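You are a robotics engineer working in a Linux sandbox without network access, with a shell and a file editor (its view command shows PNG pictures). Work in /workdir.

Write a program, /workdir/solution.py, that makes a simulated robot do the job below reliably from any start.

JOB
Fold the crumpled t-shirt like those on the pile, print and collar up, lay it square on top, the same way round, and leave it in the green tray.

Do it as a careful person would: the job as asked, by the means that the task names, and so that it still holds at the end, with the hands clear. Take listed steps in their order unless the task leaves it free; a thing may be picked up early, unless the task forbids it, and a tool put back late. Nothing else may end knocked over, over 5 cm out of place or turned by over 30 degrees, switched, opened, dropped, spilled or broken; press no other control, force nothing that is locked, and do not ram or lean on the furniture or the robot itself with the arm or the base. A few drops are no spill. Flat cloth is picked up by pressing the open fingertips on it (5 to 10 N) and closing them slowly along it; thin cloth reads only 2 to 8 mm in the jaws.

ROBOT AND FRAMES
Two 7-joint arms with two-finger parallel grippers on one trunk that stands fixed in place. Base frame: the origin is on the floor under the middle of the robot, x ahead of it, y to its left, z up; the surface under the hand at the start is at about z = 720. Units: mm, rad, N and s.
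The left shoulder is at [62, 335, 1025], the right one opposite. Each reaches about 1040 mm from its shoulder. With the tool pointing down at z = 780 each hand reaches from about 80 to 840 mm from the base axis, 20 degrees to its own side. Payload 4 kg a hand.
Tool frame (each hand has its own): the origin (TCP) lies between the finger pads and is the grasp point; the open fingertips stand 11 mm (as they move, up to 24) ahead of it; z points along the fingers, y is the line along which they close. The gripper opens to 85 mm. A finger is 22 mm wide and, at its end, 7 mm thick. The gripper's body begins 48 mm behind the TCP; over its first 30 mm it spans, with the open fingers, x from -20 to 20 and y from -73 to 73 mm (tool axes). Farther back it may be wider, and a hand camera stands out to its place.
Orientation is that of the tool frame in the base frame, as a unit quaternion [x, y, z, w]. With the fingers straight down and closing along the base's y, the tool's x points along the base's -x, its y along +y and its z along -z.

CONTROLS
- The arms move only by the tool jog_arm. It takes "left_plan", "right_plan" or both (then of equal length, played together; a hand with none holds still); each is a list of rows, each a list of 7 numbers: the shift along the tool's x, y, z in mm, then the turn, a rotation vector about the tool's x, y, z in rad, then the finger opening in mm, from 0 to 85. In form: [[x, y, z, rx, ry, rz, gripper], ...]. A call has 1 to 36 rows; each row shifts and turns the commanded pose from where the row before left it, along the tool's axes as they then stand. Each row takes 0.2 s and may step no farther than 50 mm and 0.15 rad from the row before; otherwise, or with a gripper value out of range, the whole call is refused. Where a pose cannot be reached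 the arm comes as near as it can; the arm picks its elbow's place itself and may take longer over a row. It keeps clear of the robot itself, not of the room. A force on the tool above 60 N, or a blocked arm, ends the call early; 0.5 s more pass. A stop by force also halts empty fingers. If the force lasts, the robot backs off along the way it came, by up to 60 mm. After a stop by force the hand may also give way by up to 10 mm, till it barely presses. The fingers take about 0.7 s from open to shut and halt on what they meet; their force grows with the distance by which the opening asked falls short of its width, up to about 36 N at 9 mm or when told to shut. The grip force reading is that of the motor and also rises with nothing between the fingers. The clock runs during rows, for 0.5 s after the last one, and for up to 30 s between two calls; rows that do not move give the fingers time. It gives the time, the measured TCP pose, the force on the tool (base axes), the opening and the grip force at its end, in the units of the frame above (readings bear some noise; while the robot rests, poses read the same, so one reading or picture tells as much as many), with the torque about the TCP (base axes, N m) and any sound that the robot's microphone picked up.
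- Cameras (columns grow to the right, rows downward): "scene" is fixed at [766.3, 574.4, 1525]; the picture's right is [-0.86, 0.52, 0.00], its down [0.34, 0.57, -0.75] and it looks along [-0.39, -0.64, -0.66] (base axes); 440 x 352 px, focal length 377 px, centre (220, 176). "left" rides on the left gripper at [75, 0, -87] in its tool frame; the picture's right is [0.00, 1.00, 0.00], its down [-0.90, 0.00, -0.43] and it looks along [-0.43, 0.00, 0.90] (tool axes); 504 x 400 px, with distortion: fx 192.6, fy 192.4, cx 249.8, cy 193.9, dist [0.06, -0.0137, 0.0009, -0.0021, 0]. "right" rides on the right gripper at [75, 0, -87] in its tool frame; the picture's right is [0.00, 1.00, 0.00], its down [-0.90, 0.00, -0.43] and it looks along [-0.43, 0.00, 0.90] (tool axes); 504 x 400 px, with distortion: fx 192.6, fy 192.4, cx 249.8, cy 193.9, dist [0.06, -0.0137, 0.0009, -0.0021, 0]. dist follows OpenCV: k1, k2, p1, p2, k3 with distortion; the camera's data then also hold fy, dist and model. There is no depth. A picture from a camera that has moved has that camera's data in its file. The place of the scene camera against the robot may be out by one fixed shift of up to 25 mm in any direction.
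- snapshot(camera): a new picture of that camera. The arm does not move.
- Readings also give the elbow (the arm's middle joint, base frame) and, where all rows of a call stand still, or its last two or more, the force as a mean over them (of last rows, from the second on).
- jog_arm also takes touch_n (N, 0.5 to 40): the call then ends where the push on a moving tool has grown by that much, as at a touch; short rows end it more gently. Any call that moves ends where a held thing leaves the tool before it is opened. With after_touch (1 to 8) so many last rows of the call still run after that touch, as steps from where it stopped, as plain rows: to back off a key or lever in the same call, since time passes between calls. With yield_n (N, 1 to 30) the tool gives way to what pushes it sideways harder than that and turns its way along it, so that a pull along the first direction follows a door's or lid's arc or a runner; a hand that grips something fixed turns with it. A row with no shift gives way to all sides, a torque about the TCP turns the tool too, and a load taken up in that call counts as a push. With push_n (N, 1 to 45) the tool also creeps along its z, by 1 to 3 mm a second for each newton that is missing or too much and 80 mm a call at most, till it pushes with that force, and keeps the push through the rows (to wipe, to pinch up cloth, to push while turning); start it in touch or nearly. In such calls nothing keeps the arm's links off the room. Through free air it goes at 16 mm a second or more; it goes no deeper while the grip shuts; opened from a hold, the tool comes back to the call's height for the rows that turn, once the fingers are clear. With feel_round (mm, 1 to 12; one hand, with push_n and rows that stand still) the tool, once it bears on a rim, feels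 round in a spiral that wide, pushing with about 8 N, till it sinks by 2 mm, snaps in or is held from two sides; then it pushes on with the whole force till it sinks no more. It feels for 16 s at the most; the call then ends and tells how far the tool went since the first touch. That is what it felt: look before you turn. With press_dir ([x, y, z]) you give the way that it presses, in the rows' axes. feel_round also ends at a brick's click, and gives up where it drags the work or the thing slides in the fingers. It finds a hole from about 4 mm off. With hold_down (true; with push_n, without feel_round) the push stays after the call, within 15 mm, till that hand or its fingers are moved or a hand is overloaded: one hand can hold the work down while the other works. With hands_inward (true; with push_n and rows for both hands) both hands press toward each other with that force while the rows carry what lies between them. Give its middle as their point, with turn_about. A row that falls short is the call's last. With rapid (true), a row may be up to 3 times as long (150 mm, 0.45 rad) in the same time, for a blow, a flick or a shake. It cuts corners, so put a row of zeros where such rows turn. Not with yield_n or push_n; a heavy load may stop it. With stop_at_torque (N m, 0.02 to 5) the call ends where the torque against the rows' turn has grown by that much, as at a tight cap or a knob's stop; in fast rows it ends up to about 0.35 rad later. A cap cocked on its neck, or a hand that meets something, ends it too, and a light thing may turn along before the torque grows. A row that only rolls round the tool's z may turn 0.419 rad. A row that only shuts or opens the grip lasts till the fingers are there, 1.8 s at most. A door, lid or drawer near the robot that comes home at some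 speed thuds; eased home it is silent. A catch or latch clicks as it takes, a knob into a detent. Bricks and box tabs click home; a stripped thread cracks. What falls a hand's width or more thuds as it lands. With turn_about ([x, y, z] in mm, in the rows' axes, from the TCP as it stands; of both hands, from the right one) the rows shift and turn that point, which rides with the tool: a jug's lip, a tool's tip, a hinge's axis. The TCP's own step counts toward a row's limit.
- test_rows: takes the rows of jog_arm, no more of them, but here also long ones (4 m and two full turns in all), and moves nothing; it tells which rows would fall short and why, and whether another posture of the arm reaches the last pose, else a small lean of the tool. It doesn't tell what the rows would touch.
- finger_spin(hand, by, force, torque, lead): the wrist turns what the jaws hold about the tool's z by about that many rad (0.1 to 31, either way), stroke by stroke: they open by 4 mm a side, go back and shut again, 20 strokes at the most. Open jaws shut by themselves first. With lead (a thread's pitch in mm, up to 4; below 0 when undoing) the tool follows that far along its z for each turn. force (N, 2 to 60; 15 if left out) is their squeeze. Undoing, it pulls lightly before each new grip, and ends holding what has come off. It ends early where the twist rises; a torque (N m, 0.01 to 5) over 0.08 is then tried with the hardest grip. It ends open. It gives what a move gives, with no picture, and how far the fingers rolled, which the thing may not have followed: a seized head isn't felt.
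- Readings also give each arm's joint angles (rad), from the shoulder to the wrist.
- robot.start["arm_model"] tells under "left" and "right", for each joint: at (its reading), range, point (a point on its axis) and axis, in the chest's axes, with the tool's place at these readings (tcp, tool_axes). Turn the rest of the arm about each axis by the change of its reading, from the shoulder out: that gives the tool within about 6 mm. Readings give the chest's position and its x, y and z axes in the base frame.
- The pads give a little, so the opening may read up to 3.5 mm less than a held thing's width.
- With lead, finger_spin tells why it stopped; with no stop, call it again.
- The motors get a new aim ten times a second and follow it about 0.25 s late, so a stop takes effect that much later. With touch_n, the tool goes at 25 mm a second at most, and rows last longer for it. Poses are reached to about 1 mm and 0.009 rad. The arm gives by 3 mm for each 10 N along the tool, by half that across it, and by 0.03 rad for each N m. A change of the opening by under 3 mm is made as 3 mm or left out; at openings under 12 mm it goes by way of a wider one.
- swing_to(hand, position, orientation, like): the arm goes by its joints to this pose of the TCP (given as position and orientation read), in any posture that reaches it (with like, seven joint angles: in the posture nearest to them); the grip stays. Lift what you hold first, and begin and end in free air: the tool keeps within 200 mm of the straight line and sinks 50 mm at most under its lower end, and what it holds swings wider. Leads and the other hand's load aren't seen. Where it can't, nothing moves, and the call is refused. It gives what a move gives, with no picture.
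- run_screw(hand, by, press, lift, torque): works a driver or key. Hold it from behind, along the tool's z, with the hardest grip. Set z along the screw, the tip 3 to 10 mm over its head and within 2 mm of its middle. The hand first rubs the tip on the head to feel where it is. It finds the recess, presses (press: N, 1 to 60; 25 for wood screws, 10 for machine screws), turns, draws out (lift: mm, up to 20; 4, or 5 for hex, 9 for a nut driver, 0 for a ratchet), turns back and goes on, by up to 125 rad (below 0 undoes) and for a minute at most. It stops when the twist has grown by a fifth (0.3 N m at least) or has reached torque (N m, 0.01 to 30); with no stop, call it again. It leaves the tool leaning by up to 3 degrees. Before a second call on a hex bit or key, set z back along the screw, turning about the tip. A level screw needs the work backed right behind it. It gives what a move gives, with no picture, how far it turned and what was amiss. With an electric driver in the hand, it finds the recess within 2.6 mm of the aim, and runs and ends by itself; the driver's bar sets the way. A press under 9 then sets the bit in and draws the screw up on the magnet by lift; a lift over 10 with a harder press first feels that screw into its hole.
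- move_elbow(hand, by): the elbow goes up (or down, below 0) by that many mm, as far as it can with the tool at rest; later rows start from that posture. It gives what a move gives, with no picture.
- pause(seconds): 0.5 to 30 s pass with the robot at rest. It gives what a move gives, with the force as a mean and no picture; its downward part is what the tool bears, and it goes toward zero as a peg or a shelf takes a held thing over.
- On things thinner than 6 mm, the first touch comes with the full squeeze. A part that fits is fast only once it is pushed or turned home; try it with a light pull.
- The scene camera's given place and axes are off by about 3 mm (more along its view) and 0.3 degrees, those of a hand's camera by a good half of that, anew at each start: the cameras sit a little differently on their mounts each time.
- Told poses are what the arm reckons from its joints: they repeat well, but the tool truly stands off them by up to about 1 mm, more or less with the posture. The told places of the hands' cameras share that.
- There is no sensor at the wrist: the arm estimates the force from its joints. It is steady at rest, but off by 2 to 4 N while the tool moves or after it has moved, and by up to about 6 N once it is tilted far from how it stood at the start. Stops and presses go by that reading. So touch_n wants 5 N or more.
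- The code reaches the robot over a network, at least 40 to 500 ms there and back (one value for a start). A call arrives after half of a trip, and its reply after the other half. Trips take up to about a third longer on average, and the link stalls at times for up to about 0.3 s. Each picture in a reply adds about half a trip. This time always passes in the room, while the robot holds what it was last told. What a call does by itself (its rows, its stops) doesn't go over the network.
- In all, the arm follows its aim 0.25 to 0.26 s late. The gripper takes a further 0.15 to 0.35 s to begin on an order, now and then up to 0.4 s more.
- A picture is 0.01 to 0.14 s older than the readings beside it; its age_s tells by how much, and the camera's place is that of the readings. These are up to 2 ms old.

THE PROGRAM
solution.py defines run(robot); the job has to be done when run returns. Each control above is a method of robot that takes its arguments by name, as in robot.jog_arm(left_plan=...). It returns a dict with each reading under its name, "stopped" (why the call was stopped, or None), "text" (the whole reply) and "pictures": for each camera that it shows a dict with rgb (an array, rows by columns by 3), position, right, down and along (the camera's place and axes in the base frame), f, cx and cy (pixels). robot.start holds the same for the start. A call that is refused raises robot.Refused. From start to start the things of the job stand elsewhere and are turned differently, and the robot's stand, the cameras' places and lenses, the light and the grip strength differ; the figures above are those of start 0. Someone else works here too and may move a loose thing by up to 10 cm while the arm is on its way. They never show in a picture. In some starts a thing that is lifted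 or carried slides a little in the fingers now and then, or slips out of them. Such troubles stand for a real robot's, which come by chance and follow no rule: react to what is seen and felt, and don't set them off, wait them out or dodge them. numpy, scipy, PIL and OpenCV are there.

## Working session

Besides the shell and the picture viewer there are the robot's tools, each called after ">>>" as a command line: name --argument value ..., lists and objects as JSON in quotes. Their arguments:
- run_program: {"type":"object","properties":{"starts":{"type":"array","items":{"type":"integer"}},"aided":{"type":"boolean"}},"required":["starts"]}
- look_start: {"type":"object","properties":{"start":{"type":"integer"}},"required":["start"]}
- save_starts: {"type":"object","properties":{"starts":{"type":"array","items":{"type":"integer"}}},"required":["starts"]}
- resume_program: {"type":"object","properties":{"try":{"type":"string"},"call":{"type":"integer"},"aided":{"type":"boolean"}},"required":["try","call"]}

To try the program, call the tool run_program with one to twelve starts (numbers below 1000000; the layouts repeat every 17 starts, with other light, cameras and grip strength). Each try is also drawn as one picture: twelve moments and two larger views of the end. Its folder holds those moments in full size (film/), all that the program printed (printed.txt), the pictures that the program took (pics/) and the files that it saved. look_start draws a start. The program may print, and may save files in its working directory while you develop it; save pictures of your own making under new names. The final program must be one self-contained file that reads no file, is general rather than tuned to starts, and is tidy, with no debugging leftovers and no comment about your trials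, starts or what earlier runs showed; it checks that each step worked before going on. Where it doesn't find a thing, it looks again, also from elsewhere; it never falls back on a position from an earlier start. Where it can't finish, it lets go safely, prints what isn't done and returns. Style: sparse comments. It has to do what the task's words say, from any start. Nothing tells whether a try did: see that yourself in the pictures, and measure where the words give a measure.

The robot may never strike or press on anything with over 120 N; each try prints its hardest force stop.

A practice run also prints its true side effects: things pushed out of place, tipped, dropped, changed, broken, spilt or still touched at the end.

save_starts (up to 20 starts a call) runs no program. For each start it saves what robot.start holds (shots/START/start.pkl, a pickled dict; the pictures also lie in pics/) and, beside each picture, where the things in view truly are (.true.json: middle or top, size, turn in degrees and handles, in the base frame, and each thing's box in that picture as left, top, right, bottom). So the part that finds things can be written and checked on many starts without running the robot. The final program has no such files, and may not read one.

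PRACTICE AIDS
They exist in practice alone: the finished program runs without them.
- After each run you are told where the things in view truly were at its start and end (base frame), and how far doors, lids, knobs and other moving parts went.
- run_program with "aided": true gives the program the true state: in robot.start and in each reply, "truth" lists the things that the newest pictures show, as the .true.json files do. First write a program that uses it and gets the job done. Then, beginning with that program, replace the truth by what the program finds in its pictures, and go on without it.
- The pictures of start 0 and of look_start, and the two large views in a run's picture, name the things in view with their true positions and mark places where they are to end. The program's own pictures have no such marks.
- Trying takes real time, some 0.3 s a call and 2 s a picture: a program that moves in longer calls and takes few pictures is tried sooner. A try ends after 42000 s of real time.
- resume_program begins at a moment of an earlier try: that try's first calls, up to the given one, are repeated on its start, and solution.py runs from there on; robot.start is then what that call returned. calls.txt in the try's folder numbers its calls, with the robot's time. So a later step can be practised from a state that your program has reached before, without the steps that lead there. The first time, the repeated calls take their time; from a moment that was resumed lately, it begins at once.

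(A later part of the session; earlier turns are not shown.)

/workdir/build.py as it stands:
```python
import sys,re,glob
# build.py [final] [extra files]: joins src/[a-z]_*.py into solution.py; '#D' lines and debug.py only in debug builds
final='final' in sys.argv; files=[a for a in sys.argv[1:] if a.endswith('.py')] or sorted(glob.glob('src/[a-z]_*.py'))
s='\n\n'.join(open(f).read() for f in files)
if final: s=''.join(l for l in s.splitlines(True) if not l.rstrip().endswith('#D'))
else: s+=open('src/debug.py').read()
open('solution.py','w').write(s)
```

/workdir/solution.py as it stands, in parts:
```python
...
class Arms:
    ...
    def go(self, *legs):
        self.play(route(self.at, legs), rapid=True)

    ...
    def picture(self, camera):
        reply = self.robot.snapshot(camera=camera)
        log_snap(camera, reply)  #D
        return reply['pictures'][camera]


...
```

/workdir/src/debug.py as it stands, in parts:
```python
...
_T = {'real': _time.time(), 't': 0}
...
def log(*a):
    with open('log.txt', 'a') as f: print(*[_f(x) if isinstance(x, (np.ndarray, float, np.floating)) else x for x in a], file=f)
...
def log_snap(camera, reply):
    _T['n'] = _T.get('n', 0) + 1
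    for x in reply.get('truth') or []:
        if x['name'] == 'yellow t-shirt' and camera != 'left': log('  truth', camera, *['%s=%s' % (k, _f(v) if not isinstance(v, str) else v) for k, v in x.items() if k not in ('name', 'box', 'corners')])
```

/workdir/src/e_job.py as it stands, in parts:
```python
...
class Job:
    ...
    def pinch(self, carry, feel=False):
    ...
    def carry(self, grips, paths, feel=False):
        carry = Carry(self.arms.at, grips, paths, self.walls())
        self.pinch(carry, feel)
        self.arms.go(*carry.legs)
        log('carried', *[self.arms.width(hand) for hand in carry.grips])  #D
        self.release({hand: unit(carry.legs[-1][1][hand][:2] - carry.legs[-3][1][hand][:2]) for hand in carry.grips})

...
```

```bash
cd /workdir; cat src/e_job.py
```

```text
# ---------------------------------------------------------------- the job

class Job:
    def __init__(self, robot):
        self.arms = Arms(robot)
        self.basket_home = None

    # ---- looking

    def look(self, centre, apart=170):
        """Views from both hands over a place on the table."""
        ahead = facing(centre)
        self.arms.go((FAST, {hand: pose(centre - 90 * ahead + SIDE[hand] * apart * left_of(ahead), 1120,
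                                        angle_of(ahead), 0.2 * ahead, 85) for hand in HANDS}))
        return [View(self.arms.picture(hand)) for hand in HANDS]

    def peer(self, hand, centre, z=940):
        """Two close views from one hand."""
        ahead, views = outward(hand, centre), []
        for side in (-50, 50):
            spot = leaned(hand, pose(centre - 25 * ahead + side * left_of(ahead), z, angle_of(ahead), 0.2 * ahead, 85))
            self.arms.go((FAST, {**PARK, hand: altered(spot, -300 * (spot[4:6] - 0.2 * ahead))}))
            views.append(View(self.arms.picture(hand)))
        return views

    def survey(self):
        views = []
        for centre, apart in (((570, 0), 330), ((700, 0), 470), ((450, 0), 470)):
            views += self.look(np.array(centre, float), apart)
            self.basket, self.tray = container(views, 'basket'), container(views, 'tray')
            if self.basket is not None and self.tray is not None:
                self.table = table_top(views, self.basket)
                return
        raise Trouble('the basket and the tray were not both found')

    def walls(self):
        return np.minimum(np.abs(depth_in(self.basket)), np.abs(depth_in(self.tray)))

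    def see_basket(self):
        views = self.peer('left', GRID[self.basket].mean(0))
        found = container(views, 'basket')
        if found is None:
            self.survey()
            raise Trouble('the basket is not where it was')
        self.basket = found
        return cloth_in(views, TABLE + 12, found)

    def see_pile(self):
        views = self.peer('right', GRID[self.tray].mean(0))
        found = container(views, 'tray')
        if found is None:
            self.survey()
            raise Trouble('the tray is not where it was')
        self.tray = found
        return views

    def see_cloth(self, centre=None, z=TABLE + 4):
        views = self.look(self.stage if centre is None else centre)
        mask = cloth_in(views, z, self.table & (depth_in(self.tray) < -10))
        if area(mask) < 6000:
            raise Trouble('the shirt is not on the table')
        return views, mask

    # ---- pinching and carrying

    def pinch(self, carry, feel=False):
        arms = self.arms
        ready = {hand: grip.opening(carry.shut[hand]) for hand, grip in carry.grips.items()}
        rest = {hand: carry.shut[hand] for hand in HANDS if hand not in ready}
        over = [{**rest, **{hand: altered(p, up=up) for hand, p in ready.items()}} for up in (130, 30)]
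        arms.go((FAST, over[0]), (50, over[1]), *([] if feel else [(15, ready)]))
        if feel:
            arms.play([{hand: altered(p, up=-3) for hand, p in ready.items()}], touch_n=6)
        shut = {}
        for hand, p in ready.items():
            lift = max(arms.at[hand][2] - p[2], 0) + np.clip((arms.force(hand)[2] - 5) / 3.3, 0, 15)
            shut[hand] = altered(carry.shut[hand], up=lift)
        closing = between(arms.at, shut, 5, 1)
        arms.play(closing, pressing=True, tolerant=True)
        for _ in range(2):
            if max(arms.width(hand) for hand in ready) > 9 and min(arms.squeeze(hand) for hand in ready) < 25:
                arms.wait()
        log('pinched', *[arms.width(hand) for hand in ready], *[arms.squeeze(hand) for hand in ready])  #D
        if min(arms.width(hand) for hand in ready) < EMPTY:
            self.release(dict.fromkeys(ready, np.zeros(2)))
            raise Trouble('a pinch came up empty')

    def release(self, ways):
        """Open the fingers and draw them off the cloth, each hand along its way."""
        at = self.arms.at
        self.arms.go((FAST, {hand: altered(at[hand], gap=22) for hand in ways}),
                     (14, {hand: altered(at[hand], 22 * way, 8, gap=26) for hand, way in ways.items()}),
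                     (60, {hand: altered(at[hand], 35 * way, 110, gap=40) for hand, way in ways.items()}))

    def carry(self, grips, paths, feel=False):
        carry = Carry(self.arms.at, grips, paths, self.walls())
        self.pinch(carry, feel)
        self.arms.go(*carry.legs)
        log('carried', *[self.arms.width(hand) for hand in carry.grips])  #D
        self.release({hand: unit(carry.legs[-1][1][hand][:2] - carry.legs[-3][1][hand][:2]) for hand in carry.grips})

    def let_go(self):
        """Set down over the stage whatever is held, and clear the hands."""
        arms = self.arms
        holding = [hand for hand in HANDS if arms.at[hand][6] == 0 and arms.width(hand) >= EMPTY]
        if holding:
            shift = self.stage - np.mean([arms.at[hand][:2] for hand in holding], 0)
            low = max(arms.at[hand][2] for hand in holding) < TABLE + 150
            if not low:
                over = {hand: altered(arms.at[hand], shift) for hand in holding}
                arms.go((CARRY, {**PARK, **over}), (60, {hand: pose(p, TABLE + 60, p[3]) for hand, p in over.items()}))
        arms.go((FAST, {hand: altered(p, gap=max(p[6], 30)) for hand, p in arms.at.items()}),
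                (60, {hand: altered(p, up=max(0, 900 - p[2]), gap=max(p[6], 30)) for hand, p in arms.at.items()}))

    # ---- the basket

    def slide_basket(self, heap, centre, way):
        """Take the basket by its rim and slide it to this place and way round."""
        box = Box(self.basket)
        turn = wrap(2 * (angle_of(way) - angle_of(box.way))) / 2
        off_cloth, options = -depth_in(heap), []
        for normal, half in zip((*frame_of(box.way), *-frame_of(box.way)), np.tile(box.size / 2, 2)):
            for along in (0, -55, 55):
                spot = box.centre + (half - 3) * normal + along * left_of(normal)
                goal = centre + (spot - box.centre) @ frame_of(heading(turn))
                if heap.any() and sample(off_cloth, spot) < 24:
                    continue
                for cost, p in Grip(spot, -normal, 0, floor=RIM['basket'] - 22, swivel=0).poses('left', None):
                    end = pose(goal, p[2], p[3] + turn, p[4:6] @ frame_of(heading(turn)))
                    if reachable('left', end) and twist('left', goal, end[3]) < 2.55:
                        options.append((cost + 0.1 * abs(p[3]) + 0.002 * abs(along) + 0.001 * dist(spot, (400, 335)), p, end))
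        if not options:
            raise Trouble('the basket cannot be slid there')
        _, p, end = min(options, key=lambda option: option[0])
        self.arms.go((FAST, {**PARK, 'left': altered(p, up=150, gap=34)}), (50, {'left': altered(p, gap=34)}), (FAST, {'left': p}))
        self.arms.go((40, {'left': end}), (40, {'left': end}))
        self.arms.go((FAST, {'left': altered(end, gap=30)}), (60, {'left': altered(end, up=120, gap=30)}))
        self.basket = painted(centre + (outline(self.basket) - box.centre) @ frame_of(heading(turn)))

    def make_room(self):
        self.pile = pile_in(self.see_pile())
        log('pile', self.pile.centre, angle_of(self.pile.way), self.pile.length, self.pile.width, self.pile.z)  #D
        heap = self.see_basket()
        shift, self.stage, self.way = arrange(self.table, self.tray, self.basket)
        log('stage', shift, self.stage, angle_of(self.way))  #D
        if shift.any():
            self.basket_home = Box(self.basket)
            self.slide_basket(heap, self.basket_home.centre + shift, self.basket_home.way)

    def put_basket_back(self):
        heap = self.see_basket()
        self.slide_basket(heap, self.basket_home.centre, self.basket_home.way)

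    # ---- spreading

    def draw_out(self, grip):
        """Lift the shirt by one tip and lay it out as a strip."""
        paths = []
        for travel in (self.way, -self.way):
            turn = wrap(angle_of(travel) - angle_of(-grip.inward))
            for share in (0, 1):
                paths.append((lay_path([grip], self.stage + 205 * travel, travel, share * turn, 430, drag=40, rise=70), 0.3 - 0.3 * share))
        self.carry([grip], paths, True)

    def spread(self, grips, keep, travels, hang, slack):
        """Lift the shirt by two grips and lay it flat. `keep` is the way of travel that keeps the same face up."""
        paths = []
        for travel, extra in travels:
            for way in keep:
                for turn in wrap(angle_of(travel) - angle_of(way)) + np.array([0, -2, 2]) * np.pi:
                    if abs(turn) < 3.7:
                        paths.append((lay_path(grips, self.stage + (hang - 10) / 2 * travel, travel, turn, hang, slack=slack), extra))
        self.carry(grips, paths)

    def spread_by(self, shirt, hold):
        grips = shirt.grips(hold)
        collar = -1 if hold == 'hem' else 1
        out = collar * left_of(unit(grips[1].point - grips[0].point))
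        travels = [(collar * way, 0.02 * strain(self.stage[None], way)[0]) for way in (self.way, -self.way)]
        self.spread(grips, [out if shirt.bar is None else -out], travels, 275 if hold == 'sleeves' else 375, 6)

    def spread_ends(self, grips):
        out = left_of(unit(grips[1].point - grips[0].point))
        self.spread(grips, [out, -out], [(left_of(self.way), 0), (-left_of(self.way), 0)], 290, 15)

    def first_way(self, moves):
        """Make the first of the moves that the hands can make, and give its name."""
        for name, move, *arguments in moves:
            try:
                log('MOVE', name)  #D
                move(*arguments)
                return name
            except NoWay:
                continue
        raise Trouble('no part of the shirt can be pinched')

    def unfold(self):
        self.first_way([('tip', self.draw_out, grip) for grip in loose_tips(self.see_basket(), floor=TABLE + 4)])
        last = None
        for _ in range(6):
            try:
                shirt = Shirt(*self.see_cloth())
                exposure = {hold: shirt.exposure(hold) for hold in HOLDS}
                log('SHIRT', shirt.score, shirt.centre, angle_of(shirt.way), 'worst', shirt.worst(), 'area', area(shirt.mask), 'bar', shirt.bar, *[x for kv in exposure.items() for x in kv])  #D
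                if shirt.worst() < 30 and shirt.bar is None:
                    return shirt
                holds = [hold for hold in HOLDS if exposure[hold] < 13 and shirt.score > 0.45]
                moves = [(hold, self.spread_by, shirt, hold) for hold in sorted(holds, key=lambda hold: (hold == 'sleeves', hold == last))]
                ends = shirt.ends()
                if dist(ends[0].point, ends[1].point) > 350 and last != 'ends':
                    moves.append(('ends', self.spread_ends, ends))
                last = self.first_way(moves + [('tip', self.draw_out, grip) for grip in loose_tips(shirt.mask)])
            except Trouble as trouble:
                log('TROUBLE', trouble)  #D
                self.let_go()
                if self.arms.picture('scene'): pass  #D
        raise Trouble('the shirt does not come to lie flat')

    # ---- folding

    def fold_side(self, shirt, side):
        half = self.pile.width / 2 + VARIANT['half']
        grips = [shirt.grip_at((HEM[0] + 24, side * HEM[1]), (0, -side), 16), shirt.grip_at((SLEEVE[0], side * SLEEVE[1]), (0, -side), 24)]
        goals = [shirt.place((along, side * (2 * half + 9) - across)) for along, across in shirt.local(np.array([grip.point for grip in grips]))]
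        self.carry(grips, [(fold_path(grips, goals, TABLE + 12), 0)])

    def fold_over(self, shirt):
        grips = [shirt.grip_at((190, side * 66), (-1, 0), 30, thick=5, swivel=0.8) for side in (1, -1)]
        crease = NECK[0] - self.pile.length - 14
        goals = [shirt.place((2 * crease + 16 - along, across)) for along, across in shirt.local(np.array([grip.point for grip in grips]))]
        self.carry(grips, [(fold_path(grips, goals, TABLE + 20), 0)])

    def see_bundle(self, centre):
        views, mask = self.see_cloth(centre, TABLE + 12)
        bundle = Bundle(views, mask, TABLE + 20)
        log('BUNDLE', bundle.centre, angle_of(bundle.way), bundle.length, bundle.width, (bundle.bar - bundle.centre) @ frame_of(bundle.way).T)  #D
        return bundle

    def stack(self, bundle):
        end = VARIANT['end']
        out = end * bundle.way
        bite = 45 if end > 0 else 30
        grip = Grip(bundle.centre + bundle.length / 2 * out, -out, bite, thick=12, gap=bite + 25, swivel=0)
        travel, reach = end * self.pile.way, bundle.length / 2 - bite
        turns = wrap(angle_of(travel) - angle_of(out)) + np.array([0, -2, 2]) * np.pi
        self.carry([grip], [(lay_path([grip], self.pile.centre + reach * travel, travel, turn, bundle.length - bite,
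                                      self.pile.z + 4, 25, rise=75), 0) for turn in turns], True)

    def work(self):
        self.survey()
        self.make_room()
        shirt = self.unfold()
        for side in (1, -1):
            self.fold_side(shirt, side)
            views, mask = self.see_cloth(shirt.centre)
            shirt.edge, shirt.inward = beads(outline(mask), 5)
        self.fold_over(shirt)
        bundle = self.see_bundle(shirt.centre - 100 * shirt.way)
        self.arms.picture('scene')  #D
        self.pile = pile_in(self.see_pile())
        self.stack(bundle)
        self.see_pile()
        if self.basket_home:
            self.put_basket_back()


EMPTY = 1.0
VARIANT = {}


def run(robot):
    pick = int(robot.start['right_position'][0] * 10)
    VARIANT.update(end=(1, -1)[pick % 2], half=(0, -5)[pick // 2 % 2])
    log('VARIANT', VARIANT)  #D
    job = Job(robot)
    try:
        job.work()
    except Trouble as trouble:
        print('Not done:', trouble)
        job.let_go()
    job.arms.go((FAST, PARK))
```

```bash
cd /workdir; python3 - <<'E'
import re
s=open('src/e_job.py').read()
s=s.replace("""        self.pinch(carry, feel)
        self.arms.go(*carry.legs)
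""","""        self.pinch(carry, feel)
        self.arms.go(*carry.legs)
        self.arms.picture('scene')  #D
""")
s=s.replace("for _ in range(6):\n            try:\n                shirt","for _ in range(5):\n            try:\n                shirt")
open('src/e_job.py','w').write(s)
d=open('src/debug.py').read()
d=d.replace("    _T['n'] = _T.get('n', 0) + 1\n","    _T['n'] = _T.get('n', 0) + 1\n    log('  pic', _T['n'], camera)\n")
open('src/debug.py','w').write(d)
E
python3 build.py; python3 -c "import ast;ast.parse(open('solution.py').read())"; cat w/mall.sh; ls runs; ls runs/004_start4/pics | head -20; bash w/mall.sh 0 | tail -5
```

```text
cd /workdir; export OMP_NUM_THREADS=1 OPENBLAS_NUM_THREADS=1
echo ${@:-$(seq 0 16)} | tr ' ' '\n' | xargs -P2 -I{} sh -c 'python3 w/mock.py {} > /tmp/mock{}.txt 2>&1'
for n in ${@:-$(seq 0 16)}; do grep -v 'MOCK short' /tmp/mock$n.txt | tail -4; echo "   short: $(grep -c 'MOCK short' /tmp/mock$n.txt)" $(grep -E '^(MOVE|TROUBLE)' /tmp/mock/$n/log.txt | cut -c1-40 | sed 's/MOVE //' | tr '\n' ',') ; done
002_start0
003_start10
003_start14
003_start4
003_start5
003_start6
003_start8
004_start0
004_start1
004_start10
004_start11
004_start14
004_start15
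004_start16
004_start4
004_start5
004_start6
004_start8
004_start9
005_start17
005_start18
005_start19
005_start20
005_start21
005_start22
005_start23
005_start24
005_start25
006_start26
006_start27
006_start28
006_start29
006_start30
006_start31
006_start32
006_start33
000_left.json
000_left.png
000_right.json
000_right.png
000_scene.json
000_scene.png
006_right.json
006_right.png
008_right.json
008_right.png
010_right.json
010_right.png
013_right.json
013_right.png
015_left.json
015_left.png
018_left.json
018_left.png
020_left.json
020_left.png
layout 0 sim 126 real 15 cloth in pile frame [ -63. -112.] [83. 62.] gap 114 basket off [ 0. -0.]
   short: 0 tip,ends,shoulders,
```

>>> run_program --starts '[34,35,36,37,38,39,40,41,42,44,46,47]' --aided true

```text
start 34: the program ran to its end; ended at 199 s after 66 calls; force stops 0; side effects: none; picture: runs/007_start34/film.png
truly, at the start (base frame, mm): shirt tray top [645.0, -444.0, 724.0], turned 38.0 degrees; yellow t-shirt middle [432.0, 206.0, 755.0], its own corners (two of the hem, then the upper outer ends) [[421.0, 106.0, 729.0], [464.0, 188.0, 725.0], [523.0, 247.0, 730.0], [333.0, 205.0, 725.0]], the middle of its top edge [435.0, 305.0, 730.0], 22% lying open; folded yellow t-shirt middle [646.0, -452.0, 754.0], turned 39.0 degrees; folded yellow t-shirt middle [654.0, -445.0, 734.0], turned 37.0 degrees; green tray middle [645.0, -444.0, 750.0], turned 38.0 degrees; washing basket middle [426.0, 208.0, 742.0], turned -111.0 degrees
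truly, at the end (base frame, mm): shirt tray top [645.0, -444.0, 724.0], turned 38.0 degrees; yellow t-shirt middle [460.0, 40.0, 725.0], its own corners (two of the hem, then the upper outer ends) [[601.0, -157.0, 733.0], [328.0, -157.0, 726.0], [309.0, 114.0, 721.0], [591.0, 116.0, 721.0]], the middle of its top edge [454.0, 219.0, 722.0], 94% lying open; washing basket middle [496.0, 410.0, 742.0], turned -111.0 degrees; folded yellow t-shirt middle [646.0, -452.0, 754.0], turned 39.0 degrees; folded yellow t-shirt middle [654.0, -445.0, 734.0], turned 37.0 degrees; green tray middle [645.0, -444.0, 750.0], turned 38.0 degrees
Not done: the shirt does not come to lie flat

start 35: the simulator could not run this start; take another

start 36: the simulator could not run this start; take another

start 37: the program ran to its end; ended at 191 s after 67 calls; force stops 0; side effects: none; picture: runs/007_start37/film.png
truly, at the start (base frame, mm): shirt tray top [613.0, 201.0, 724.0], turned 155.0 degrees; yellow t-shirt middle [404.0, 549.0, 755.0], its own corners (two of the hem, then the upper outer ends) [[431.0, 452.0, 729.0], [440.0, 544.0, 725.0], [473.0, 621.0, 730.0], [312.0, 512.0, 725.0]], the middle of its top edge [369.0, 642.0, 730.0], 22% lying open; washing basket middle [397.0, 549.0, 742.0], turned -89.0 degrees; folded yellow t-shirt middle [620.0, 205.0, 754.0], turned 156.0 degrees; folded yellow t-shirt middle [611.0, 207.0, 734.0], turned 154.0 degrees; green tray middle [613.0, 201.0, 750.0], turned 155.0 degrees
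truly, at the end (base frame, mm): shirt tray top [613.0, 201.0, 724.0], turned 155.0 degrees; yellow t-shirt middle [461.0, -212.0, 725.0], its own corners (two of the hem, then the upper outer ends) [[384.0, 1.0, 722.0], [645.0, -76.0, 730.0], [585.0, -338.0, 721.0], [285.0, -213.0, 721.0]], the middle of its top edge [404.0, -376.0, 722.0], 93% lying open; washing basket middle [397.0, 549.0, 742.0], turned -89.0 degrees
Not done: the shirt does not come to lie flat

start 38: the program did not end by itself; ended at 21 s after 13 calls; force stops 0; side effects: shirt basket is still touched; picture: runs/007_start38/film.png
truly, at the start (base frame, mm): shirt tray top [681.0, -376.0, 724.0], turned 16.0 degrees; yellow t-shirt middle [440.0, 353.0, 755.0], its own corners (two of the hem, then the upper outer ends) [[433.0, 253.0, 729.0], [473.0, 337.0, 725.0], [529.0, 398.0, 730.0], [341.0, 349.0, 725.0]], the middle of its top edge [439.0, 453.0, 730.0], 22% lying open; washing basket middle [434.0, 355.0, 742.0], turned -108.0 degrees; folded yellow t-shirt middle [679.0, -384.0, 754.0], turned 17.0 degrees; folded yellow t-shirt middle [680.0, -377.0, 734.0], turned 14.0 degrees; green tray middle [681.0, -376.0, 750.0], turned 16.0 degrees
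truly, at the end (base frame, mm): shirt tray top [681.0, -376.0, 724.0], turned 16.0 degrees; yellow t-shirt middle [440.0, 511.0, 755.0], its own corners (two of the hem, then the upper outer ends) [[433.0, 408.0, 729.0], [472.0, 493.0, 726.0], [529.0, 556.0, 730.0], [340.0, 504.0, 725.0]], the middle of its top edge [437.0, 609.0, 730.0], 23% lying open; washing basket middle [433.0, 511.0, 743.0], turned -108.0 degrees; folded yellow t-shirt middle [679.0, -384.0, 754.0], turned 17.0 degrees

start 39: the simulator could not run this start; take another

start 40: the program ran to its end; ended at 238 s after 98 calls; force stops 0; side effects: none; picture: runs/007_start40/film.png
truly, at the start (base frame, mm): shirt tray top [703.0, -355.0, 724.0], turned -67.0 degrees; yellow t-shirt middle [520.0, 386.0, 755.0], its own corners (two of the hem, then the upper outer ends) [[504.0, 287.0, 729.0], [551.0, 366.0, 725.0], [613.0, 422.0, 730.0], [421.0, 390.0, 725.0]], the middle of its top edge [528.0, 485.0, 730.0], 23% lying open; washing basket middle [514.0, 388.0, 742.0], turned -114.0 degrees; folded yellow t-shirt middle [695.0, -354.0, 754.0], turned -66.0 degrees; green tray middle [703.0, -355.0, 750.0], turned -67.0 degrees; folded yellow t-shirt middle [702.0, -354.0, 734.0], turned -68.0 degrees
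truly, at the end (base frame, mm): yellow t-shirt middle [642.0, -384.0, 787.0], its own corners (two of the hem, then the upper outer ends) [[649.0, -340.0, 766.0], [641.0, -394.0, 772.0], [646.0, -372.0, 800.0], [614.0, -387.0, 795.0]], the middle of its top edge [750.0, -346.0, 785.0], 24% lying open; washing basket middle [513.0, 388.0, 742.0], turned -114.0 degrees

start 41: the program ran to its end; ended at 216 s after 70 calls; force stops 0; side effects: none; picture: runs/007_start41/film.png
truly, at the start (base frame, mm): shirt tray top [750.0, -343.0, 724.0], turned 56.0 degrees; yellow t-shirt middle [562.0, 127.0, 755.0], its own corners (two of the hem, then the upper outer ends) [[594.0, 31.0, 729.0], [598.0, 124.0, 725.0], [627.0, 202.0, 730.0], [473.0, 85.0, 725.0]], the middle of its top edge [523.0, 218.0, 730.0], 23% lying open; washing basket middle [556.0, 126.0, 742.0], turned -86.0 degrees; folded yellow t-shirt middle [753.0, -350.0, 754.0], turned 57.0 degrees; folded yellow t-shirt middle [757.0, -345.0, 734.0], turned 55.0 degrees; green tray middle [750.0, -343.0, 750.0], turned 56.0 degrees
truly, at the end (base frame, mm): shirt tray top [750.0, -343.0, 724.0], turned 56.0 degrees; yellow t-shirt middle [641.0, 151.0, 726.0], its own corners (two of the hem, then the upper outer ends) [[506.0, 103.0, 722.0], [604.0, 368.0, 722.0], [506.0, 287.0, 724.0], [771.0, -56.0, 733.0]], the middle of its top edge [573.0, 59.0, 723.0], 56% lying open; washing basket middle [486.0, 480.0, 742.0], turned -86.0 degrees
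Not done: the shirt does not come to lie flat

start 42: the program ran to its end; ended at 152 s after 59 calls; force stops 0; side effects: none; picture: runs/007_start42/film.png
truly, at the start (base frame, mm): shirt tray top [553.0, -288.0, 724.0], turned -66.0 degrees; yellow t-shirt middle [440.0, 339.0, 755.0], its own corners (two of the hem, then the upper outer ends) [[472.0, 244.0, 729.0], [476.0, 336.0, 725.0], [504.0, 415.0, 730.0], [350.0, 297.0, 725.0]], the middle of its top edge [400.0, 430.0, 730.0], 23% lying open; folded yellow t-shirt middle [545.0, -287.0, 754.0], turned -64.0 degrees; folded yellow t-shirt middle [552.0, -288.0, 734.0], turned -67.0 degrees; green tray middle [553.0, -288.0, 750.0], turned -66.0 degrees; washing basket middle [433.0, 338.0, 742.0], turned -86.0 degrees
truly, at the end (base frame, mm): shirt tray top [553.0, -288.0, 724.0], turned -66.0 degrees; yellow t-shirt middle [517.0, 249.0, 735.0], its own corners (two of the hem, then the upper outer ends) [[525.0, 423.0, 726.0], [554.0, 306.0, 722.0], [597.0, 29.0, 721.0], [433.0, 395.0, 725.0]], the middle of its top edge [440.0, 166.0, 722.0], 46% lying open; folded yellow t-shirt middle [545.0, -287.0, 754.0], turned -64.0 degrees; washing basket middle [433.0, 545.0, 742.0], turned -86.0 degrees; folded yellow t-shirt middle [552.0, -288.0, 734.0], turned -67.0 degrees; green tray middle [553.0, -288.0, 750.0], turned -66.0 degrees
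Not done: a move ended early: out of reach

start 44: the program ran to its end; ended at 198 s after 67 calls; force stops 0; side effects: none; picture: runs/007_start44/film.png
truly, at the start (base frame, mm): shirt tray top [546.0, -276.0, 724.0], turned -81.0 degrees; yellow t-shirt middle [508.0, 373.0, 755.0], its own corners (two of the hem, then the upper outer ends) [[554.0, 283.0, 729.0], [545.0, 376.0, 725.0], [562.0, 457.0, 730.0], [426.0, 318.0, 725.0]], the middle of its top edge [456.0, 458.0, 730.0], 23% lying open; folded yellow t-shirt middle [539.0, -273.0, 754.0], turned -79.0 degrees; folded yellow t-shirt middle [546.0, -275.0, 734.0], turned -82.0 degrees; green tray middle [546.0, -276.0, 750.0], turned -81.0 degrees; washing basket middle [502.0, 372.0, 742.0], turned -78.0 degrees
truly, at the end (base frame, mm): shirt tray top [546.0, -276.0, 724.0], turned -81.0 degrees; yellow t-shirt middle [552.0, 161.0, 724.0], its own corners (two of the hem, then the upper outer ends) [[718.0, -5.0, 728.0], [453.0, -58.0, 730.0], [385.0, 219.0, 721.0], [681.0, 275.0, 721.0]], the middle of its top edge [522.0, 333.0, 722.0], 94% lying open; folded yellow t-shirt middle [539.0, -273.0, 754.0], turned -79.0 degrees; washing basket middle [503.0, 552.0, 742.0], turned -78.0 degrees; folded yellow t-shirt middle [546.0, -275.0, 734.0], turned -82.0 degrees; green tray middle [546.0, -276.0, 750.0], turned -81.0 degrees
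Not done: the shirt does not come to lie flat

start 46: the program ran to its end; ended at 206 s after 67 calls; force stops 0; side effects: none; picture: runs/007_start46/film.png
truly, at the start (base frame, mm): shirt tray top [635.0, -622.0, 724.0], turned 148.0 degrees; yellow t-shirt middle [394.0, 139.0, 755.0], its own corners (two of the hem, then the upper outer ends) [[414.0, 40.0, 729.0], [430.0, 131.0, 725.0], [468.0, 206.0, 730.0], [300.0, 107.0, 725.0]], the middle of its top edge [366.0, 234.0, 730.0], 23% lying open; folded yellow t-shirt middle [642.0, -619.0, 754.0], turned 149.0 degrees; folded yellow t-shirt middle [636.0, -615.0, 734.0], turned 146.0 degrees; green tray middle [635.0, -622.0, 750.0], turned 148.0 degrees; washing basket middle [388.0, 139.0, 742.0], turned -93.0 degrees
truly, at the end (base frame, mm): shirt tray top [635.0, -622.0, 724.0], turned 148.0 degrees; yellow t-shirt middle [482.0, -85.0, 724.0], its own corners (two of the hem, then the upper outer ends) [[583.0, -298.0, 722.0], [317.0, -256.0, 732.0], [334.0, 19.0, 723.0], [671.0, -45.0, 726.0]], the middle of its top edge [513.0, 89.0, 723.0], 95% lying open; washing basket middle [457.0, 319.0, 742.0], turned -93.0 degrees
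Not done: the shirt does not come to lie flat

start 47: the program did not end by itself; ended at 18 s after 12 calls; force stops 0; side effects: shirt basket is still touched; picture: runs/007_start47/film.png
truly, at the start (base frame, mm): shirt tray top [661.0, -395.0, 724.0], turned -67.0 degrees; yellow t-shirt middle [656.0, 257.0, 755.0], its own corners (two of the hem, then the upper outer ends) [[638.0, 157.0, 729.0], [686.0, 237.0, 725.0], [749.0, 291.0, 730.0], [557.0, 263.0, 725.0]], the middle of its top edge [665.0, 355.0, 730.0], 22% lying open; folded yellow t-shirt middle [654.0, -393.0, 754.0], turned -66.0 degrees; folded yellow t-shirt middle [661.0, -394.0, 734.0], turned -69.0 degrees; green tray middle [661.0, -395.0, 750.0], turned -67.0 degrees; washing basket middle [650.0, 259.0, 742.0], turned -115.0 degrees
truly, at the end (base frame, mm): shirt tray top [661.0, -395.0, 724.0], turned -67.0 degrees; yellow t-shirt middle [657.0, 257.0, 755.0], its own corners (two of the hem, then the upper outer ends) [[639.0, 157.0, 729.0], [687.0, 237.0, 725.0], [750.0, 292.0, 730.0], [558.0, 263.0, 725.0]], the middle of its top edge [666.0, 356.0, 730.0], 23% lying open; washing basket middle [650.0, 260.0, 742.0], turned -115.0 degrees; folded yellow t-shirt middle [654.0, -393.0, 754.0], turned -66.0 degrees
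```

```bash
cd /workdir; ls runs | grep 007; ls runs/007_start38 runs/007_start35; cat runs/007_start38/printed.txt; cat runs/007_start38/log.txt; tail -3 runs/007_start38/calls.txt;  cat runs/007_start47/printed.txt; tail -5 runs/007_start47/log.txt; free -m; cat runs/007_start40/log.txt | cut -c1-260
```

```text
007_start34
007_start35
007_start36
007_start37
007_start38
007_start39
007_start40
007_start41
007_start42
007_start44
007_start46
007_start47
runs/007_start35:
log.txt
pics
printed.txt
solution.py

runs/007_start38:
calls.txt
film
film.png
log.txt
pics
printed.txt
solution.py
VARIANT {'end': -1, 'half': 0}
 . t3.3 dt3.3 r6 n10 l[480 330 1120 0.00 l0.20 e1 F3,-1,0 w85.0 g0 el43] r[480 -330 1120 0.00 l0.20 e1 F0,-2,-1 w85.0 g0 el1] 
  pic 1 left
  pic 2 right
  truth right centre=440 353 755 top_z=830 own_corners=433 253 729 473 337 725 529 398 730 341 349 725 lies_open=0.22 neck=439 453 730
 . t5.3 dt2.0 r7 n3 l[400 400 1080 0.00 l0.00 e1 F2,-2,2 w85.0 g0 el38] r[642 -421 940 -0.06 l0.20 e2 F1,-1,2 w85.0 g0 el8] 
  pic 3 right
  truth right centre=440 353 755 top_z=830 own_corners=433 253 729 473 337 725 529 398 730 341 349 725 lies_open=0.22 neck=439 453 730
 . t6.6 dt1.3 r5 n1 l[400 400 1080 0.00 l0.00 e1 F3,-1,2 w85.0 g0 el39] r[648 -321 940 -0.06 l0.20 e1 F0,-1,-0 w85.0 g0 el11] 
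  pic 4 right
  truth right centre=440 353 755 top_z=830 own_corners=433 253 729 473 337 725 529 398 730 341 349 725 lies_open=0.22 neck=439 453 730
pile 680 -385 1.86 184 169 760
 . t9.4 dt2.8 r7 n3 l[412 300 940 0.04 l0.20 e1 F0,-0,1 w85.0 g0 el25] r[400 -400 1080 -0.00 l0.00 e1 F0,-2,1 w85.0 g0 el5] 
  pic 5 left
 . t10.9 dt1.5 r4 n1 l[408 400 940 0.04 l0.20 e1 F2,-2,-1 w85.0 g0 el34] r[400 -400 1080 0.00 l0.00 e0 F1,-2,1 w85.0 g0 el3] 
  pic 6 left
arrange 22 370
stage 0.00 155 484 84 1.75
 . t13.9 dt3.0 r21 n6 l[400 253 743 -0.32 l0.00 e1 F0,-2,0 w2.8 g27 el89] r[400 -400 1080 0.00 l0.00 e0 F-0,-1,1 w85.0 g0 el3] 
11 11.1 s snapshot
12 13.9 s jog_arm
13 20.8 s jog_arm
  pic 5 left
 . t13.0 dt1.9 r5 n1 l[633 308 940 -0.13 l0.20 e2 F-1,-0,-0 w85.2 g0 el88] r[400 -400 1080 0.00 l0.00 e3 F2,1,1 w85.2 g0 el134] 
  pic 6 left
arrange 139 1580
stage 0.00 230 640 60 1.57
               total        used        free      shared  buff/cache   available
Mem:            3984         280        3755          13         145        3704
Swap:              0           0           0
VARIANT {'end': 1, 'half': -5}
 . t3.2 dt3.2 r6 n10 l[480 330 1120 0.00 l0.20 e0 F1,0,-1 w85.2 g0 el12] r[480 -330 1120 0.00 l0.20 e0 F-2,2,-2 w85.2 g0 el12] 
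  pic 1 left
  pic 2 right
  truth right centre=520 386 755 top_z=830 own_corners=504 287 729 551 366 725 613 422 730 421 390 725 lies_open=0.23 neck=528 485 730
 . t6.0 dt2.8 r8 n3 l[400 400 1080 0.00 l0.00 e1 F1,-1,-1 w85.2 g0 el12] r[653 -406 940 -0.03 l0.20 e1 F0,2,0 w85.2 g0 el47] 
  pic 3 right
  truth right centre=520 386 755 top_z=830 own_corners=504 287 729 551 366 725 613 422 730 421 390 725 lies_open=0.23 neck=528 485 730
 . t7.2 dt1.2 r4 n1 l[400 400 1080 0.00 l0.00 e0 F0,-0,-1 w85.2 g0 el12] r[656 -306 940 -0.03 l0.20 e2 F-2,1,0 w85.2 g0 el48] 
  pic 4 right
  truth right centre=520 386 755 top_z=830 own_corners=504 287 729 551 366 725 613 422 730 421 390 725 lies_open=0.23 neck=528 485 730
pile 696 -357 0.44 185 171 764
 . t10.9 dt3.7 r9 n3 l[499 336 940 0.12 l0.20 e0 F1,-0,-1 w85.2 g0 el31] r[400 -400 1080 0.00 l0.00 e1 F-1,1,1 w85.2 g0 el12] 
  pic 5 left
 . t13.1 dt2.2 r5 n1 l[488 435 940 0.12 l0.20 e1 F1,-1,-2 w85.2 g0 el33] r[400 -400 1080 0.00 l0.00 e0 F-1,1,-0 w85.2 g0 el11] 
  pic 6 left
arrange 57 389
stage 0.00 105 556 60 1.57
 . t16.9 dt3.8 r77 n8 l[393 442 743 1.16 l0.00 e1 F-0,-0,-0 w2.8 g38 el120] r[400 -400 1080 0.00 l0.00 e0 F-1,1,1 w85.2 g0 el11] 
 . t19.3 dt2.4 r57 n4 l[393 547 743 1.16 l0.00 e1 F-1,-0,-0 w2.8 g37 el128] r[400 -400 1080 0.00 l0.00 e0 F-1,2,-0 w85.2 g0 el11] 
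 . t21.9 dt2.6 r471 n3 l[393 547 863 1.16 l0.00 e1 F1,-0,-1 w30.0 g0 el128] r[400 -400 1080 0.00 l0.00 e0 F-2,1,-1 w85.2 g0 el11] 
 . t53.9 dt32.0 r73 n3 l[510 438 940 0.34 l0.20 e1 F-0,-0,-2 w85.2 g0 el77] r[400 -400 1080 0.00 l0.00 e0 F0,2,-2 w85.2 g0 el11] 
  pic 7 left
 . t56.6 dt2.7 r9 n1 l[477 533 940 0.34 l0.20 e1 F-1,-1,-2 w85.2 g0 el78] r[400 -400 1080 0.00 l0.00 e0 F-0,1,-1 w85.2 g0 el11] 
  pic 8 left
MOVE tip
carry ['left'] 0.88 435 478 724 0.52 0.00 0.00 0.00 400 -400 1080 0.00 0.00 0.00 85
 . t59.7 dt3.1 r11 n4 l[427 492 754 0.52 l0.00 e1 F-0,-1,0 w42.5 g0 el103] r[400 -400 1080 0.00 l0.00 e0 F-1,3,1 w85.2 g0 el11] 
 . t62.5 dt2.8 r60 n1 l[427 492 721 0.52 l0.00 e4 F1,-1,2 w42.5 g0 el96] stopped in row 1 (left hand): the force on the tool changed by as much as was asked; the c
 . t64.2 dt1.7 r71 n4 l[435 478 725 0.52 l0.00 e2 F-1,2,4 w3.5 g11 el98] 
pinched 3.50 11
 . t71.8 dt7.6 r215 n33 l[556 -145 732 0.52 l0.00 e4 F-0,-1,-2 w3.5 g11 el59] r[400 -400 1080 0.00 l0.00 e0 F-1,2,0 w85.2 g0 el11] 
  pic 9 scene
  truth scene centre=552 71 733 top_z=761 own_corners=576 117 758 517 246 722 564 246 739 555 -144 730 lies_open=0.40 neck=613 66 736
carried 3.50
 . t76.1 dt4.3 r71 n5 l[556 -180 842 0.52 l0.09 e4 F2,-2,-0 w40.0 g0 el52] r[400 -400 1080 0.00 l0.00 e0 F-2,3,0 w85.2 g0 el11] 
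 . t79.1 dt3.0 r6 n5 l[454 223 1120 0.07 l0.20 e3 F0,-1,-0 w85.2 g0 el19] r[478 -116 1120 0.07 l0.20 e3 F-1,2,-0 w85.2 g0 el5] 
  pic 10 left
  pic 11 right
  truth right centre=551 72 733 top_z=761 own_corners=577 118 757 517 246 722 564 246 739 554 -144 730 lies_open=0.40 neck=613 67 736
SHIRT 0.39 641 67 1.78 worst 209 area 46440 bar None shoulders 121 hem 189 sleeves 194
MOVE ends
carry ['right', 'left'] 0.04 548 238 720 -0.12 0.00 0.00 0.00 560 -140 720 -0.00 0.00 0.00 0.00
 . t83.1 dt4.0 r24 n7 l[550 259 720 -0.12 l0.00 e3 F-2,-2,9 w42.5 g2 el84] r[560 -161 720 -0.00 l0.00 e3 F-0,2,4 w42.0 g1 el12] 
 . t84.9 dt1.8 r54 n5 r[560 -140 720 -0.00 l0.00 e4 F-0,-0,3 w3.2 g17 el11] l[548 238 721 -0.12 l0.00 e4 F-1,5,12 w2.8 g7 el83] 
pinched 3.20 2.80 17 6.90
 . t92.0 dt7.1 r177 n25 l[696 257 732 -0.16 l0.00 e2 F-0,-1,-1 w2.8 g7 el56] r[696 -137 732 -0.04 l0.00 e2 F-3,-1,-0 w3.2 g17 el10] 
  pic 12 scene
  truth scene centre=594 55 727 top_z=751 own_corners=412 -104 725 404 191 727 707 254 735 689 -135 732 lies_open=0.77 neck=636 63 725
carried 3.20 2.80
 . t95.3 dt3.3 r62 n5 l[731 257 842 -0.16 l0.00 e2 F-1,0,-1 w40.5 g0 el40] r[731 -137 842 -0.04 l0.03 e1 F-1,1,-2 w40.5 g0 el7] 
 . t98.1 dt2.8 r6 n4 l[454 223 1120 0.07 l0.20 e2 F-0,-0,-1 w85.2 g0 el14] r[478 -116 1120 0.07 l0.20 e2 F-1,2,0 w85.2 g0 el3] 
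  pic 13 left
  pic 14 right
  truth right centre=594 54 727 top_z=750 own_corners=412 -104 725 404 191 727 707 253 735 688 -137 731 lies_open=0.78 neck=636 63 725
SHIRT 0.62 611 53 0.03 worst 107 area 92848 bar None shoulders 76 hem 5.62 sleeves 8.48
MOVE hem
carry ['left', 'right'] 1.54 427 172 720 -2.18 0.00 0.00 0.00 435 -80 720 -0.90 0.00 0.00 0.00
 . t103.2 dt5.1 r23 n11 l[410 184 720 -2.18 l0.00 e1 F0,0,5 w42.8 g1 el104] r[418 -93 720 -0.90 l0.00 e3 F-1,2,1 w41.5 g0 el26] 
 . t105.0 dt1.8 r45 n5 l[427 172 720 -2.18 l0.00 e2 F-4,1,12 w2.5 g15 el113] r[435 -80 720 -0.90 l0.00 e3 F-2,1,2 w2.8 g27 el27] 
pinched 2.50 2.80 15 27
 . t114.1 dt9.1 r215 n33 l[427 -122 732 -0.64 l0.00 e4 F2,0,-1 w2.5 g15 el78] r[685 -123 732 0.64 l0.00 e1 F-3,0,-1 w2.5 g42 el8] 
  pic 15 scene
  truth scene centre=560 57 725 top_z=757 own_corners=693 -119 731 427 -123 740 377 145 721 720 129 721 lies_open=0.93 neck=562 232 722
carried 2.50 2.50
 . t118.0 dt3.9 r79 n5 l[427 -157 842 -0.64 l0.08 e5 F-0,-1,-0 w40.5 g0 el73] r[685 -158 842 0.64 l0.08 e0 F-0,2,-0 w40.0 g0 el12] 
 . t120.0 dt2.0 r5 n5 l[454 223 1120 0.07 l0.20 e4 F0,-2,-1 w85.2 g0 el9] r[478 -116 1120 0.07 l0.20 e2 F-0,1,-0 w85.2 g0 el2] 
  pic 16 left
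  pic 17 right
  truth right centre=559 57 725 top_z=757 own_corners=697 -135 723 420 -135 730 377 145 721 720 129 721 lies_open=0.93 neck=562 232 722
SHIRT 0.73 572 47 1.48 worst 54 area 114292 bar None shoulders 7.22 hem 10 sleeves 41
MOVE shoulders
carry ['right', 'left'] 1.07 692 178 720 -0.47 -0.01 0.00 0.00 480 200 720 0.29 0.06 0.02 0.00
 . t124.3 dt4.3 r27 n8 l[701 196 720 -0.47 l0.01 e1 F0,-0,3 w42.5 g1 el41] r[474 220 720 0.29 l0.06 e3 F-2,0,1 w42.5 g0 el10] 
 . t126.6 dt2.3 r78 n5 r[480 200 720 0.29 l0.06 e3 F-2,3,2 w2.5 g17 el8] l[692 178 720 -0.47 l0.01 e3 F1,1,8 w2.0 g41 el42] 
pinched 2.50 2.00 17 41
 . t135.3 dt8.7 r230 n34 l[665 242 732 -0.36 l0.00 e2 F-0,-1,-1 w2.0 g42 el51] r[447 242 732 0.39 l0.00 e3 F-1,0,0 w2.5 g17 el13] 
  pic 18 scene
  truth scene centre=548 101 725 top_z=747 own_corners=706 -83 731 431 -106 724 330 161 731 710 193 721 lies_open=0.94 neck=528 278 728
carried 2.50 2.00
 . t139.3 dt4.0 r72 n5 l[665 278 842 -0.36 l0.12 e3 F1,-1,-2 w40.5 g0 el55] r[447 278 842 0.39 l0.12 e3 F-0,0,-2 w40.5 g0 el13] 
 . t142.1 dt2.8 r7 n5 l[454 223 1120 0.07 l0.20 e3 F0,-1,-1 w85.2 g0 el11] r[478 -116 1120 0.07 l0.20 e2 F-1,2,-0 w84.8 g0 el3] 
  pic 19 left
  pic 20 right
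  truth right centre=548 101 724 top_z=743 own_corners=706 -83 731 431 -106 724 329 163 732 710 193 721 lies_open=0.95 neck=527 278 722
SHIRT 0.84 556 94 1.67 worst 25 area 116096 bar None shoulders 10 hem 6.27 sleeves 16
carry ['right', 'left'] -0.04 355 153 720 1.67 0.00 0.00 0.00 445 -93 720 -1.47 0.00 0.00 0.00
 . t146.5 dt4.4 r28 n9 l[333 150 720 1.67 l0.00 e3 F1,1,7 w44.5 g1 el37] r[427 -95 720 -1.47 l0.00 e2 F-1,1,2 w35.5 g0 el123] 
 . t148.9 dt2.4 r55 n5 r[445 -93 720 -1.47 l0.00 e2 F-3,2,2 w2.0 g42 el125] l[355 153 721 1.67 l0.00 e3 F-5,-1,13 w3.2 g17 el42] 
pinched 2.00 3.20 42 17
 . t152.1 dt3.2 r79 n8 l[572 174 732 1.67 l0.00 e3 F0,0,-2 w3.2 g18 el66] r[532 -84 732 -1.47 l0.00 e2 F-0,2,0 w2.0 g41 el129] 
  pic 21 scene
  truth scene centre=576 103 726 top_z=749 own_corners=706 -83 731 533 -96 735 569 188 740 710 193 721 lies_open=0.72 neck=527 278 722
carried 2.00 3.20
 . t155.7 dt3.6 r73 n5 l[607 178 842 1.67 l0.00 e3 F0,-1,-2 w40.5 g0 el65] r[567 -81 842 -1.47 l0.00 e1 F-1,3,-1 w40.0 g0 el120] 
 . t158.4 dt2.7 r6 n5 l[448 253 1120 0.11 l0.20 e3 F-0,0,-2 w85.2 g0 el13] r[485 -85 1120 0.11 l0.20 e1 F-1,3,0 w85.2 g0 el15] 
  pic 22 left
  pic 23 right
  truth right centre=577 102 726 top_z=750 own_corners=706 -83 731 542 -95 735 585 183 749 710 193 721 lies_open=0.72 neck=527 278 722
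carry ['right', 'left'] -0.04 716 185 720 1.67 0.00 0.00 0.00 698 -67 720 -1.47 0.00 0.00 0.00
 . t162.8 dt4.4 r27 n9 l[738 187 720 1.67 l0.00 e2 F1,1,4 w44.0 g0 el12] r[716 -65 720 -1.47 l0.00 e2 F-1,3,0 w36.5 g0 el32] 
 . t165.1 dt2.3 r53 n5 r[698 -67 720 -1.47 l0.00 e3 F1,2,2 w2.0 g33 el40] l[716 185 720 1.67 l0.00 e4 F4,0,4 w3.2 g11 el14] 
pinched 2.00 3.20 33 11
 . t168.3 dt3.2 r88 n8 l[550 169 732 1.67 l0.00 e3 F-0,-0,1 w3.2 g11 el17] r[617 -75 732 -1.47 l0.00 e2 F0,-1,-1 w2.0 g33 el56] 
  pic 24 scene
  truth scene centre=556 100 727 top_z=756 own_corners=619 -92 741 543 -95 735 564 182 730 565 179 741 lies_open=0.53 neck=528 277 722
carried 2.00 3.20
 . t172.0 dt3.7 r84 n5 l[515 165 842 1.67 l0.00 e3 F0,-0,-2 w39.5 g0 el20] r[582 -79 842 -1.47 l0.00 e1 F-1,2,1 w40.5 g0 el58] 
 . t175.3 dt3.3 r9 n5 l[448 253 1120 0.11 l0.20 e2 F-0,-1,-3 w85.2 g0 el51] r[485 -85 1120 0.11 l0.20 e1 F-0,1,-0 w85.2 g0 el86] 
  pic 25 left
  pic 26 right
  truth right centre=556 100 728 top_z=763 own_corners=604 -92 737 543 -95 735 567 181 738 561 177 750 lies_open=0.53 neck=529 277 722
carry ['right', 'left'] 1.21 601 253 723 0.10 -0.20 -0.08 0.00 483 247 723 0.10 0.45 -0.02 0.00
 . t179.8 dt4.5 r39 n9 l[598 278 722 0.10 l0.21 e1 F-0,0,4 w50.0 g1 el148] r[481 272 722 0.10 l0.45 e4 F-2,2,-0 w50.0 g0 el71] 
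 . t182.9 dt3.1 r80 n5 r[483 247 723 0.10 l0.45 e4 F-1,0,-0 w3.5 g16 el80] l[601 253 723 0.10 l0.21 e3 F-2,2,7 w3.2 g10 el144] 
pinched 3.50 3.20 16 10
 . t186.6 dt3.7 r116 n10 l[630 -42 740 0.10 l0.36 e3 F1,-1,-0 w2.8 g8 el90] r[514 -60 740 0.10 l0.36 e3 F-1,2,2 w3.5 g16 el139] 
  pic 27 scene
  truth scene centre=570 13 734 top_z=763 own_corners=610 -88 737 545 -90 732 595 31 741 602 58 731 lies_open=0.29 neck=563 -50 747
carried 3.50 2.80
 . t189.4 dt2.8 r76 n5 l[634 -77 850 0.10 l0.37 e3 F-0,-2,0 w39.5 g0 el89] r[517 -95 850 0.10 l0.36 e3 F0,1,-1 w39.5 g0 el182] 
 . t192.2 dt2.8 r6 n4 l[477 165 1120 -0.01 l0.20 e2 F1,-1,-2 w85.2 g0 el93] r[474 -175 1120 -0.01 l0.20 e2 F-2,2,0 w85.2 g0 el76] 
  pic 28 left
  pic 29 right
  truth right centre=570 14 734 top_z=763 own_corners=610 -88 736 545 -90 732 595 32 741 602 59 732 lies_open=0.29 neck=566 -68 735
BUNDLE 572 -4.41 -1.43 190 176 -18 -1.26
  pic 30 scene
  truth scene centre=570 14 734 top_z=763 own_corners=610 -88 736 545 -90 732 595 32 741 602 59 732 lies_open=0.29 neck=566 -68 735
 . t196.1 dt3.9 r15 n4 l[400 400 1080 0.00 l0.00 e3 F-0,-1,-2 w85.2 g0 el60] r[676 -404 940 -0.03 l0.20 e1 F-1,1,-2 w85.2 g0 el117] 
  pic 31 right
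  truth right centre=570 14 734 top_z=763 own_corners=610 -88 736 545 -90 732 595 32 741 602 59 732 lies_open=0.29 neck=566 -68 735
 . t198.5 dt2.4 r9 n1 l[400 400 1080 0.00 l0.00 e2 F-0,-0,-2 w85.2 g0 el60] r[679 -304 940 -0.03 l0.20 e3 F-1,1,1 w85.2 g0 el116] 
  pic 32 right
  truth right centre=570 14 734 top_z=763 own_corners=610 -88 736 545 -90 732 595 32 741 602 59 732 lies_open=0.29 neck=566 -68 735
carry ['right'] 0.30 400 400 1080 0.00 0.00 0.00 85 579 -54 730 0.14 -0.02 0.14 0.00
 . t202.4 dt3.9 r13 n5 l[400 400 1080 0.00 l0.00 e3 F-0,-1,-2 w85.2 g0 el59] r[584 -88 755 0.14 l0.14 e2 F-2,1,1 w70.5 g0 el143] 
 . t204.6 dt2.2 r10 n1 r[584 -88 722 0.14 l0.14 e2 F-0,2,2 w70.5 g0 el141] 
 . t207.6 dt3.0 r44 n8 r[579 -54 730 0.14 l0.14 e2 F-2,1,-0 w3.2 g16 el136] 
pinched 3.20 16
 . t213.8 dt6.2 r137 n23 l[400 400 1080 0.00 l0.00 e2 F1,-1,-2 w85.2 g0 el59] r[742 -335 780 2.03 l0.00 e1 F-3,1,1 w2.8 g15 el134] 
  pic 33 scene
  truth scene centre=645 -383 788 top_z=833 own_corners=649 -340 766 641 -394 772 649 -371 800 617 -386 797 lies_open=0.24 neck=750 -349 789
carried 2.80
 . t217.2 dt3.4 r55 n5 l[400 400 1080 0.00 l0.00 e2 F0,0,-1 w85.2 g0 el60] r[773 -319 890 2.03 l0.12 e1 F-1,2,1 w39.5 g0 el117] 
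 . t219.8 dt2.6 r6 n7 l[400 400 1080 0.00 l0.00 e2 F0,-0,-2 w85.2 g0 el60] r[679 -405 940 -0.03 l0.20 e1 F2,3,0 w85.2 g0 el33] 
  pic 34 right
  truth right centre=642 -384 787 top_z=831 own_corners=649 -340 766 641 -394 772 646 -372 800 614 -387 795 lies_open=0.24 neck=750 -346 785
 . t222.0 dt2.2 r6 n1 l[400 400 1080 0.00 l0.00 e2 F1,-0,-1 w85.2 g0 el59] r[682 -305 940 -0.03 l0.20 e2 F-2,2,1 w85.2 g0 el33] 
  pic 35 right
  truth right centre=642 -384 787 top_z=831 own_corners=649 -340 766 641 -394 772 646 -372 800 614 -387 795 lies_open=0.24 neck=750 -346 785
 . t225.0 dt3.0 r9 n4 l[511 437 940 0.33 l0.20 e3 F-0,-0,-1 w85.2 g0 el103] r[400 -400 1080 0.00 l0.00 e1 F-0,2,-2 w85.2 g0 el9] 
  pic 36 left
 . t227.3 dt2.3 r7 n1 l[478 531 940 0.33 l0.20 e2 F1,-0,-2 w85.2 g0 el110] r[400 -400 1080 0.00 l0.00 e1 F-1,1,0 w85.2 g0 el9] 
  pic 37 left
 . t232.0 dt4.7 r19 n7 l[474 392 743 -0.41 l0.00 e2 F1,-1,-1 w2.8 g38 el160] r[400 -400 1080 0.00 l0.00 e1 F-1,2,2 w85.2 g0 el9] 
 . t233.7 dt1.7 r7 n4 l[473 287 743 -0.41 l0.00 e2 F0,-0,-1 w2.8 g38 el150] r[400 -400 1080 0.00 l0.00 e1 F-1,1,1 w85.2 g0 el8] 
 . t236.3 dt2.6 r8 n3 l[473 287 863 -0.41 l0.00 e3 F1,-0,-1 w30.0 g0 el155] r[400 -400 1080 0.00 l0.00 e1 F-0,1,-0 w85.2 g0 el8] 
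 . t237.8 dt1.5 r4 n3 l[400 400 1080 0.00 l0.00 e3 F-0,-1,-1 w85.2 g0 el64] r[400 -400 1080 0.00 l0.00 e1 F-0,1,-2 w85.2 g0 el8] 
```

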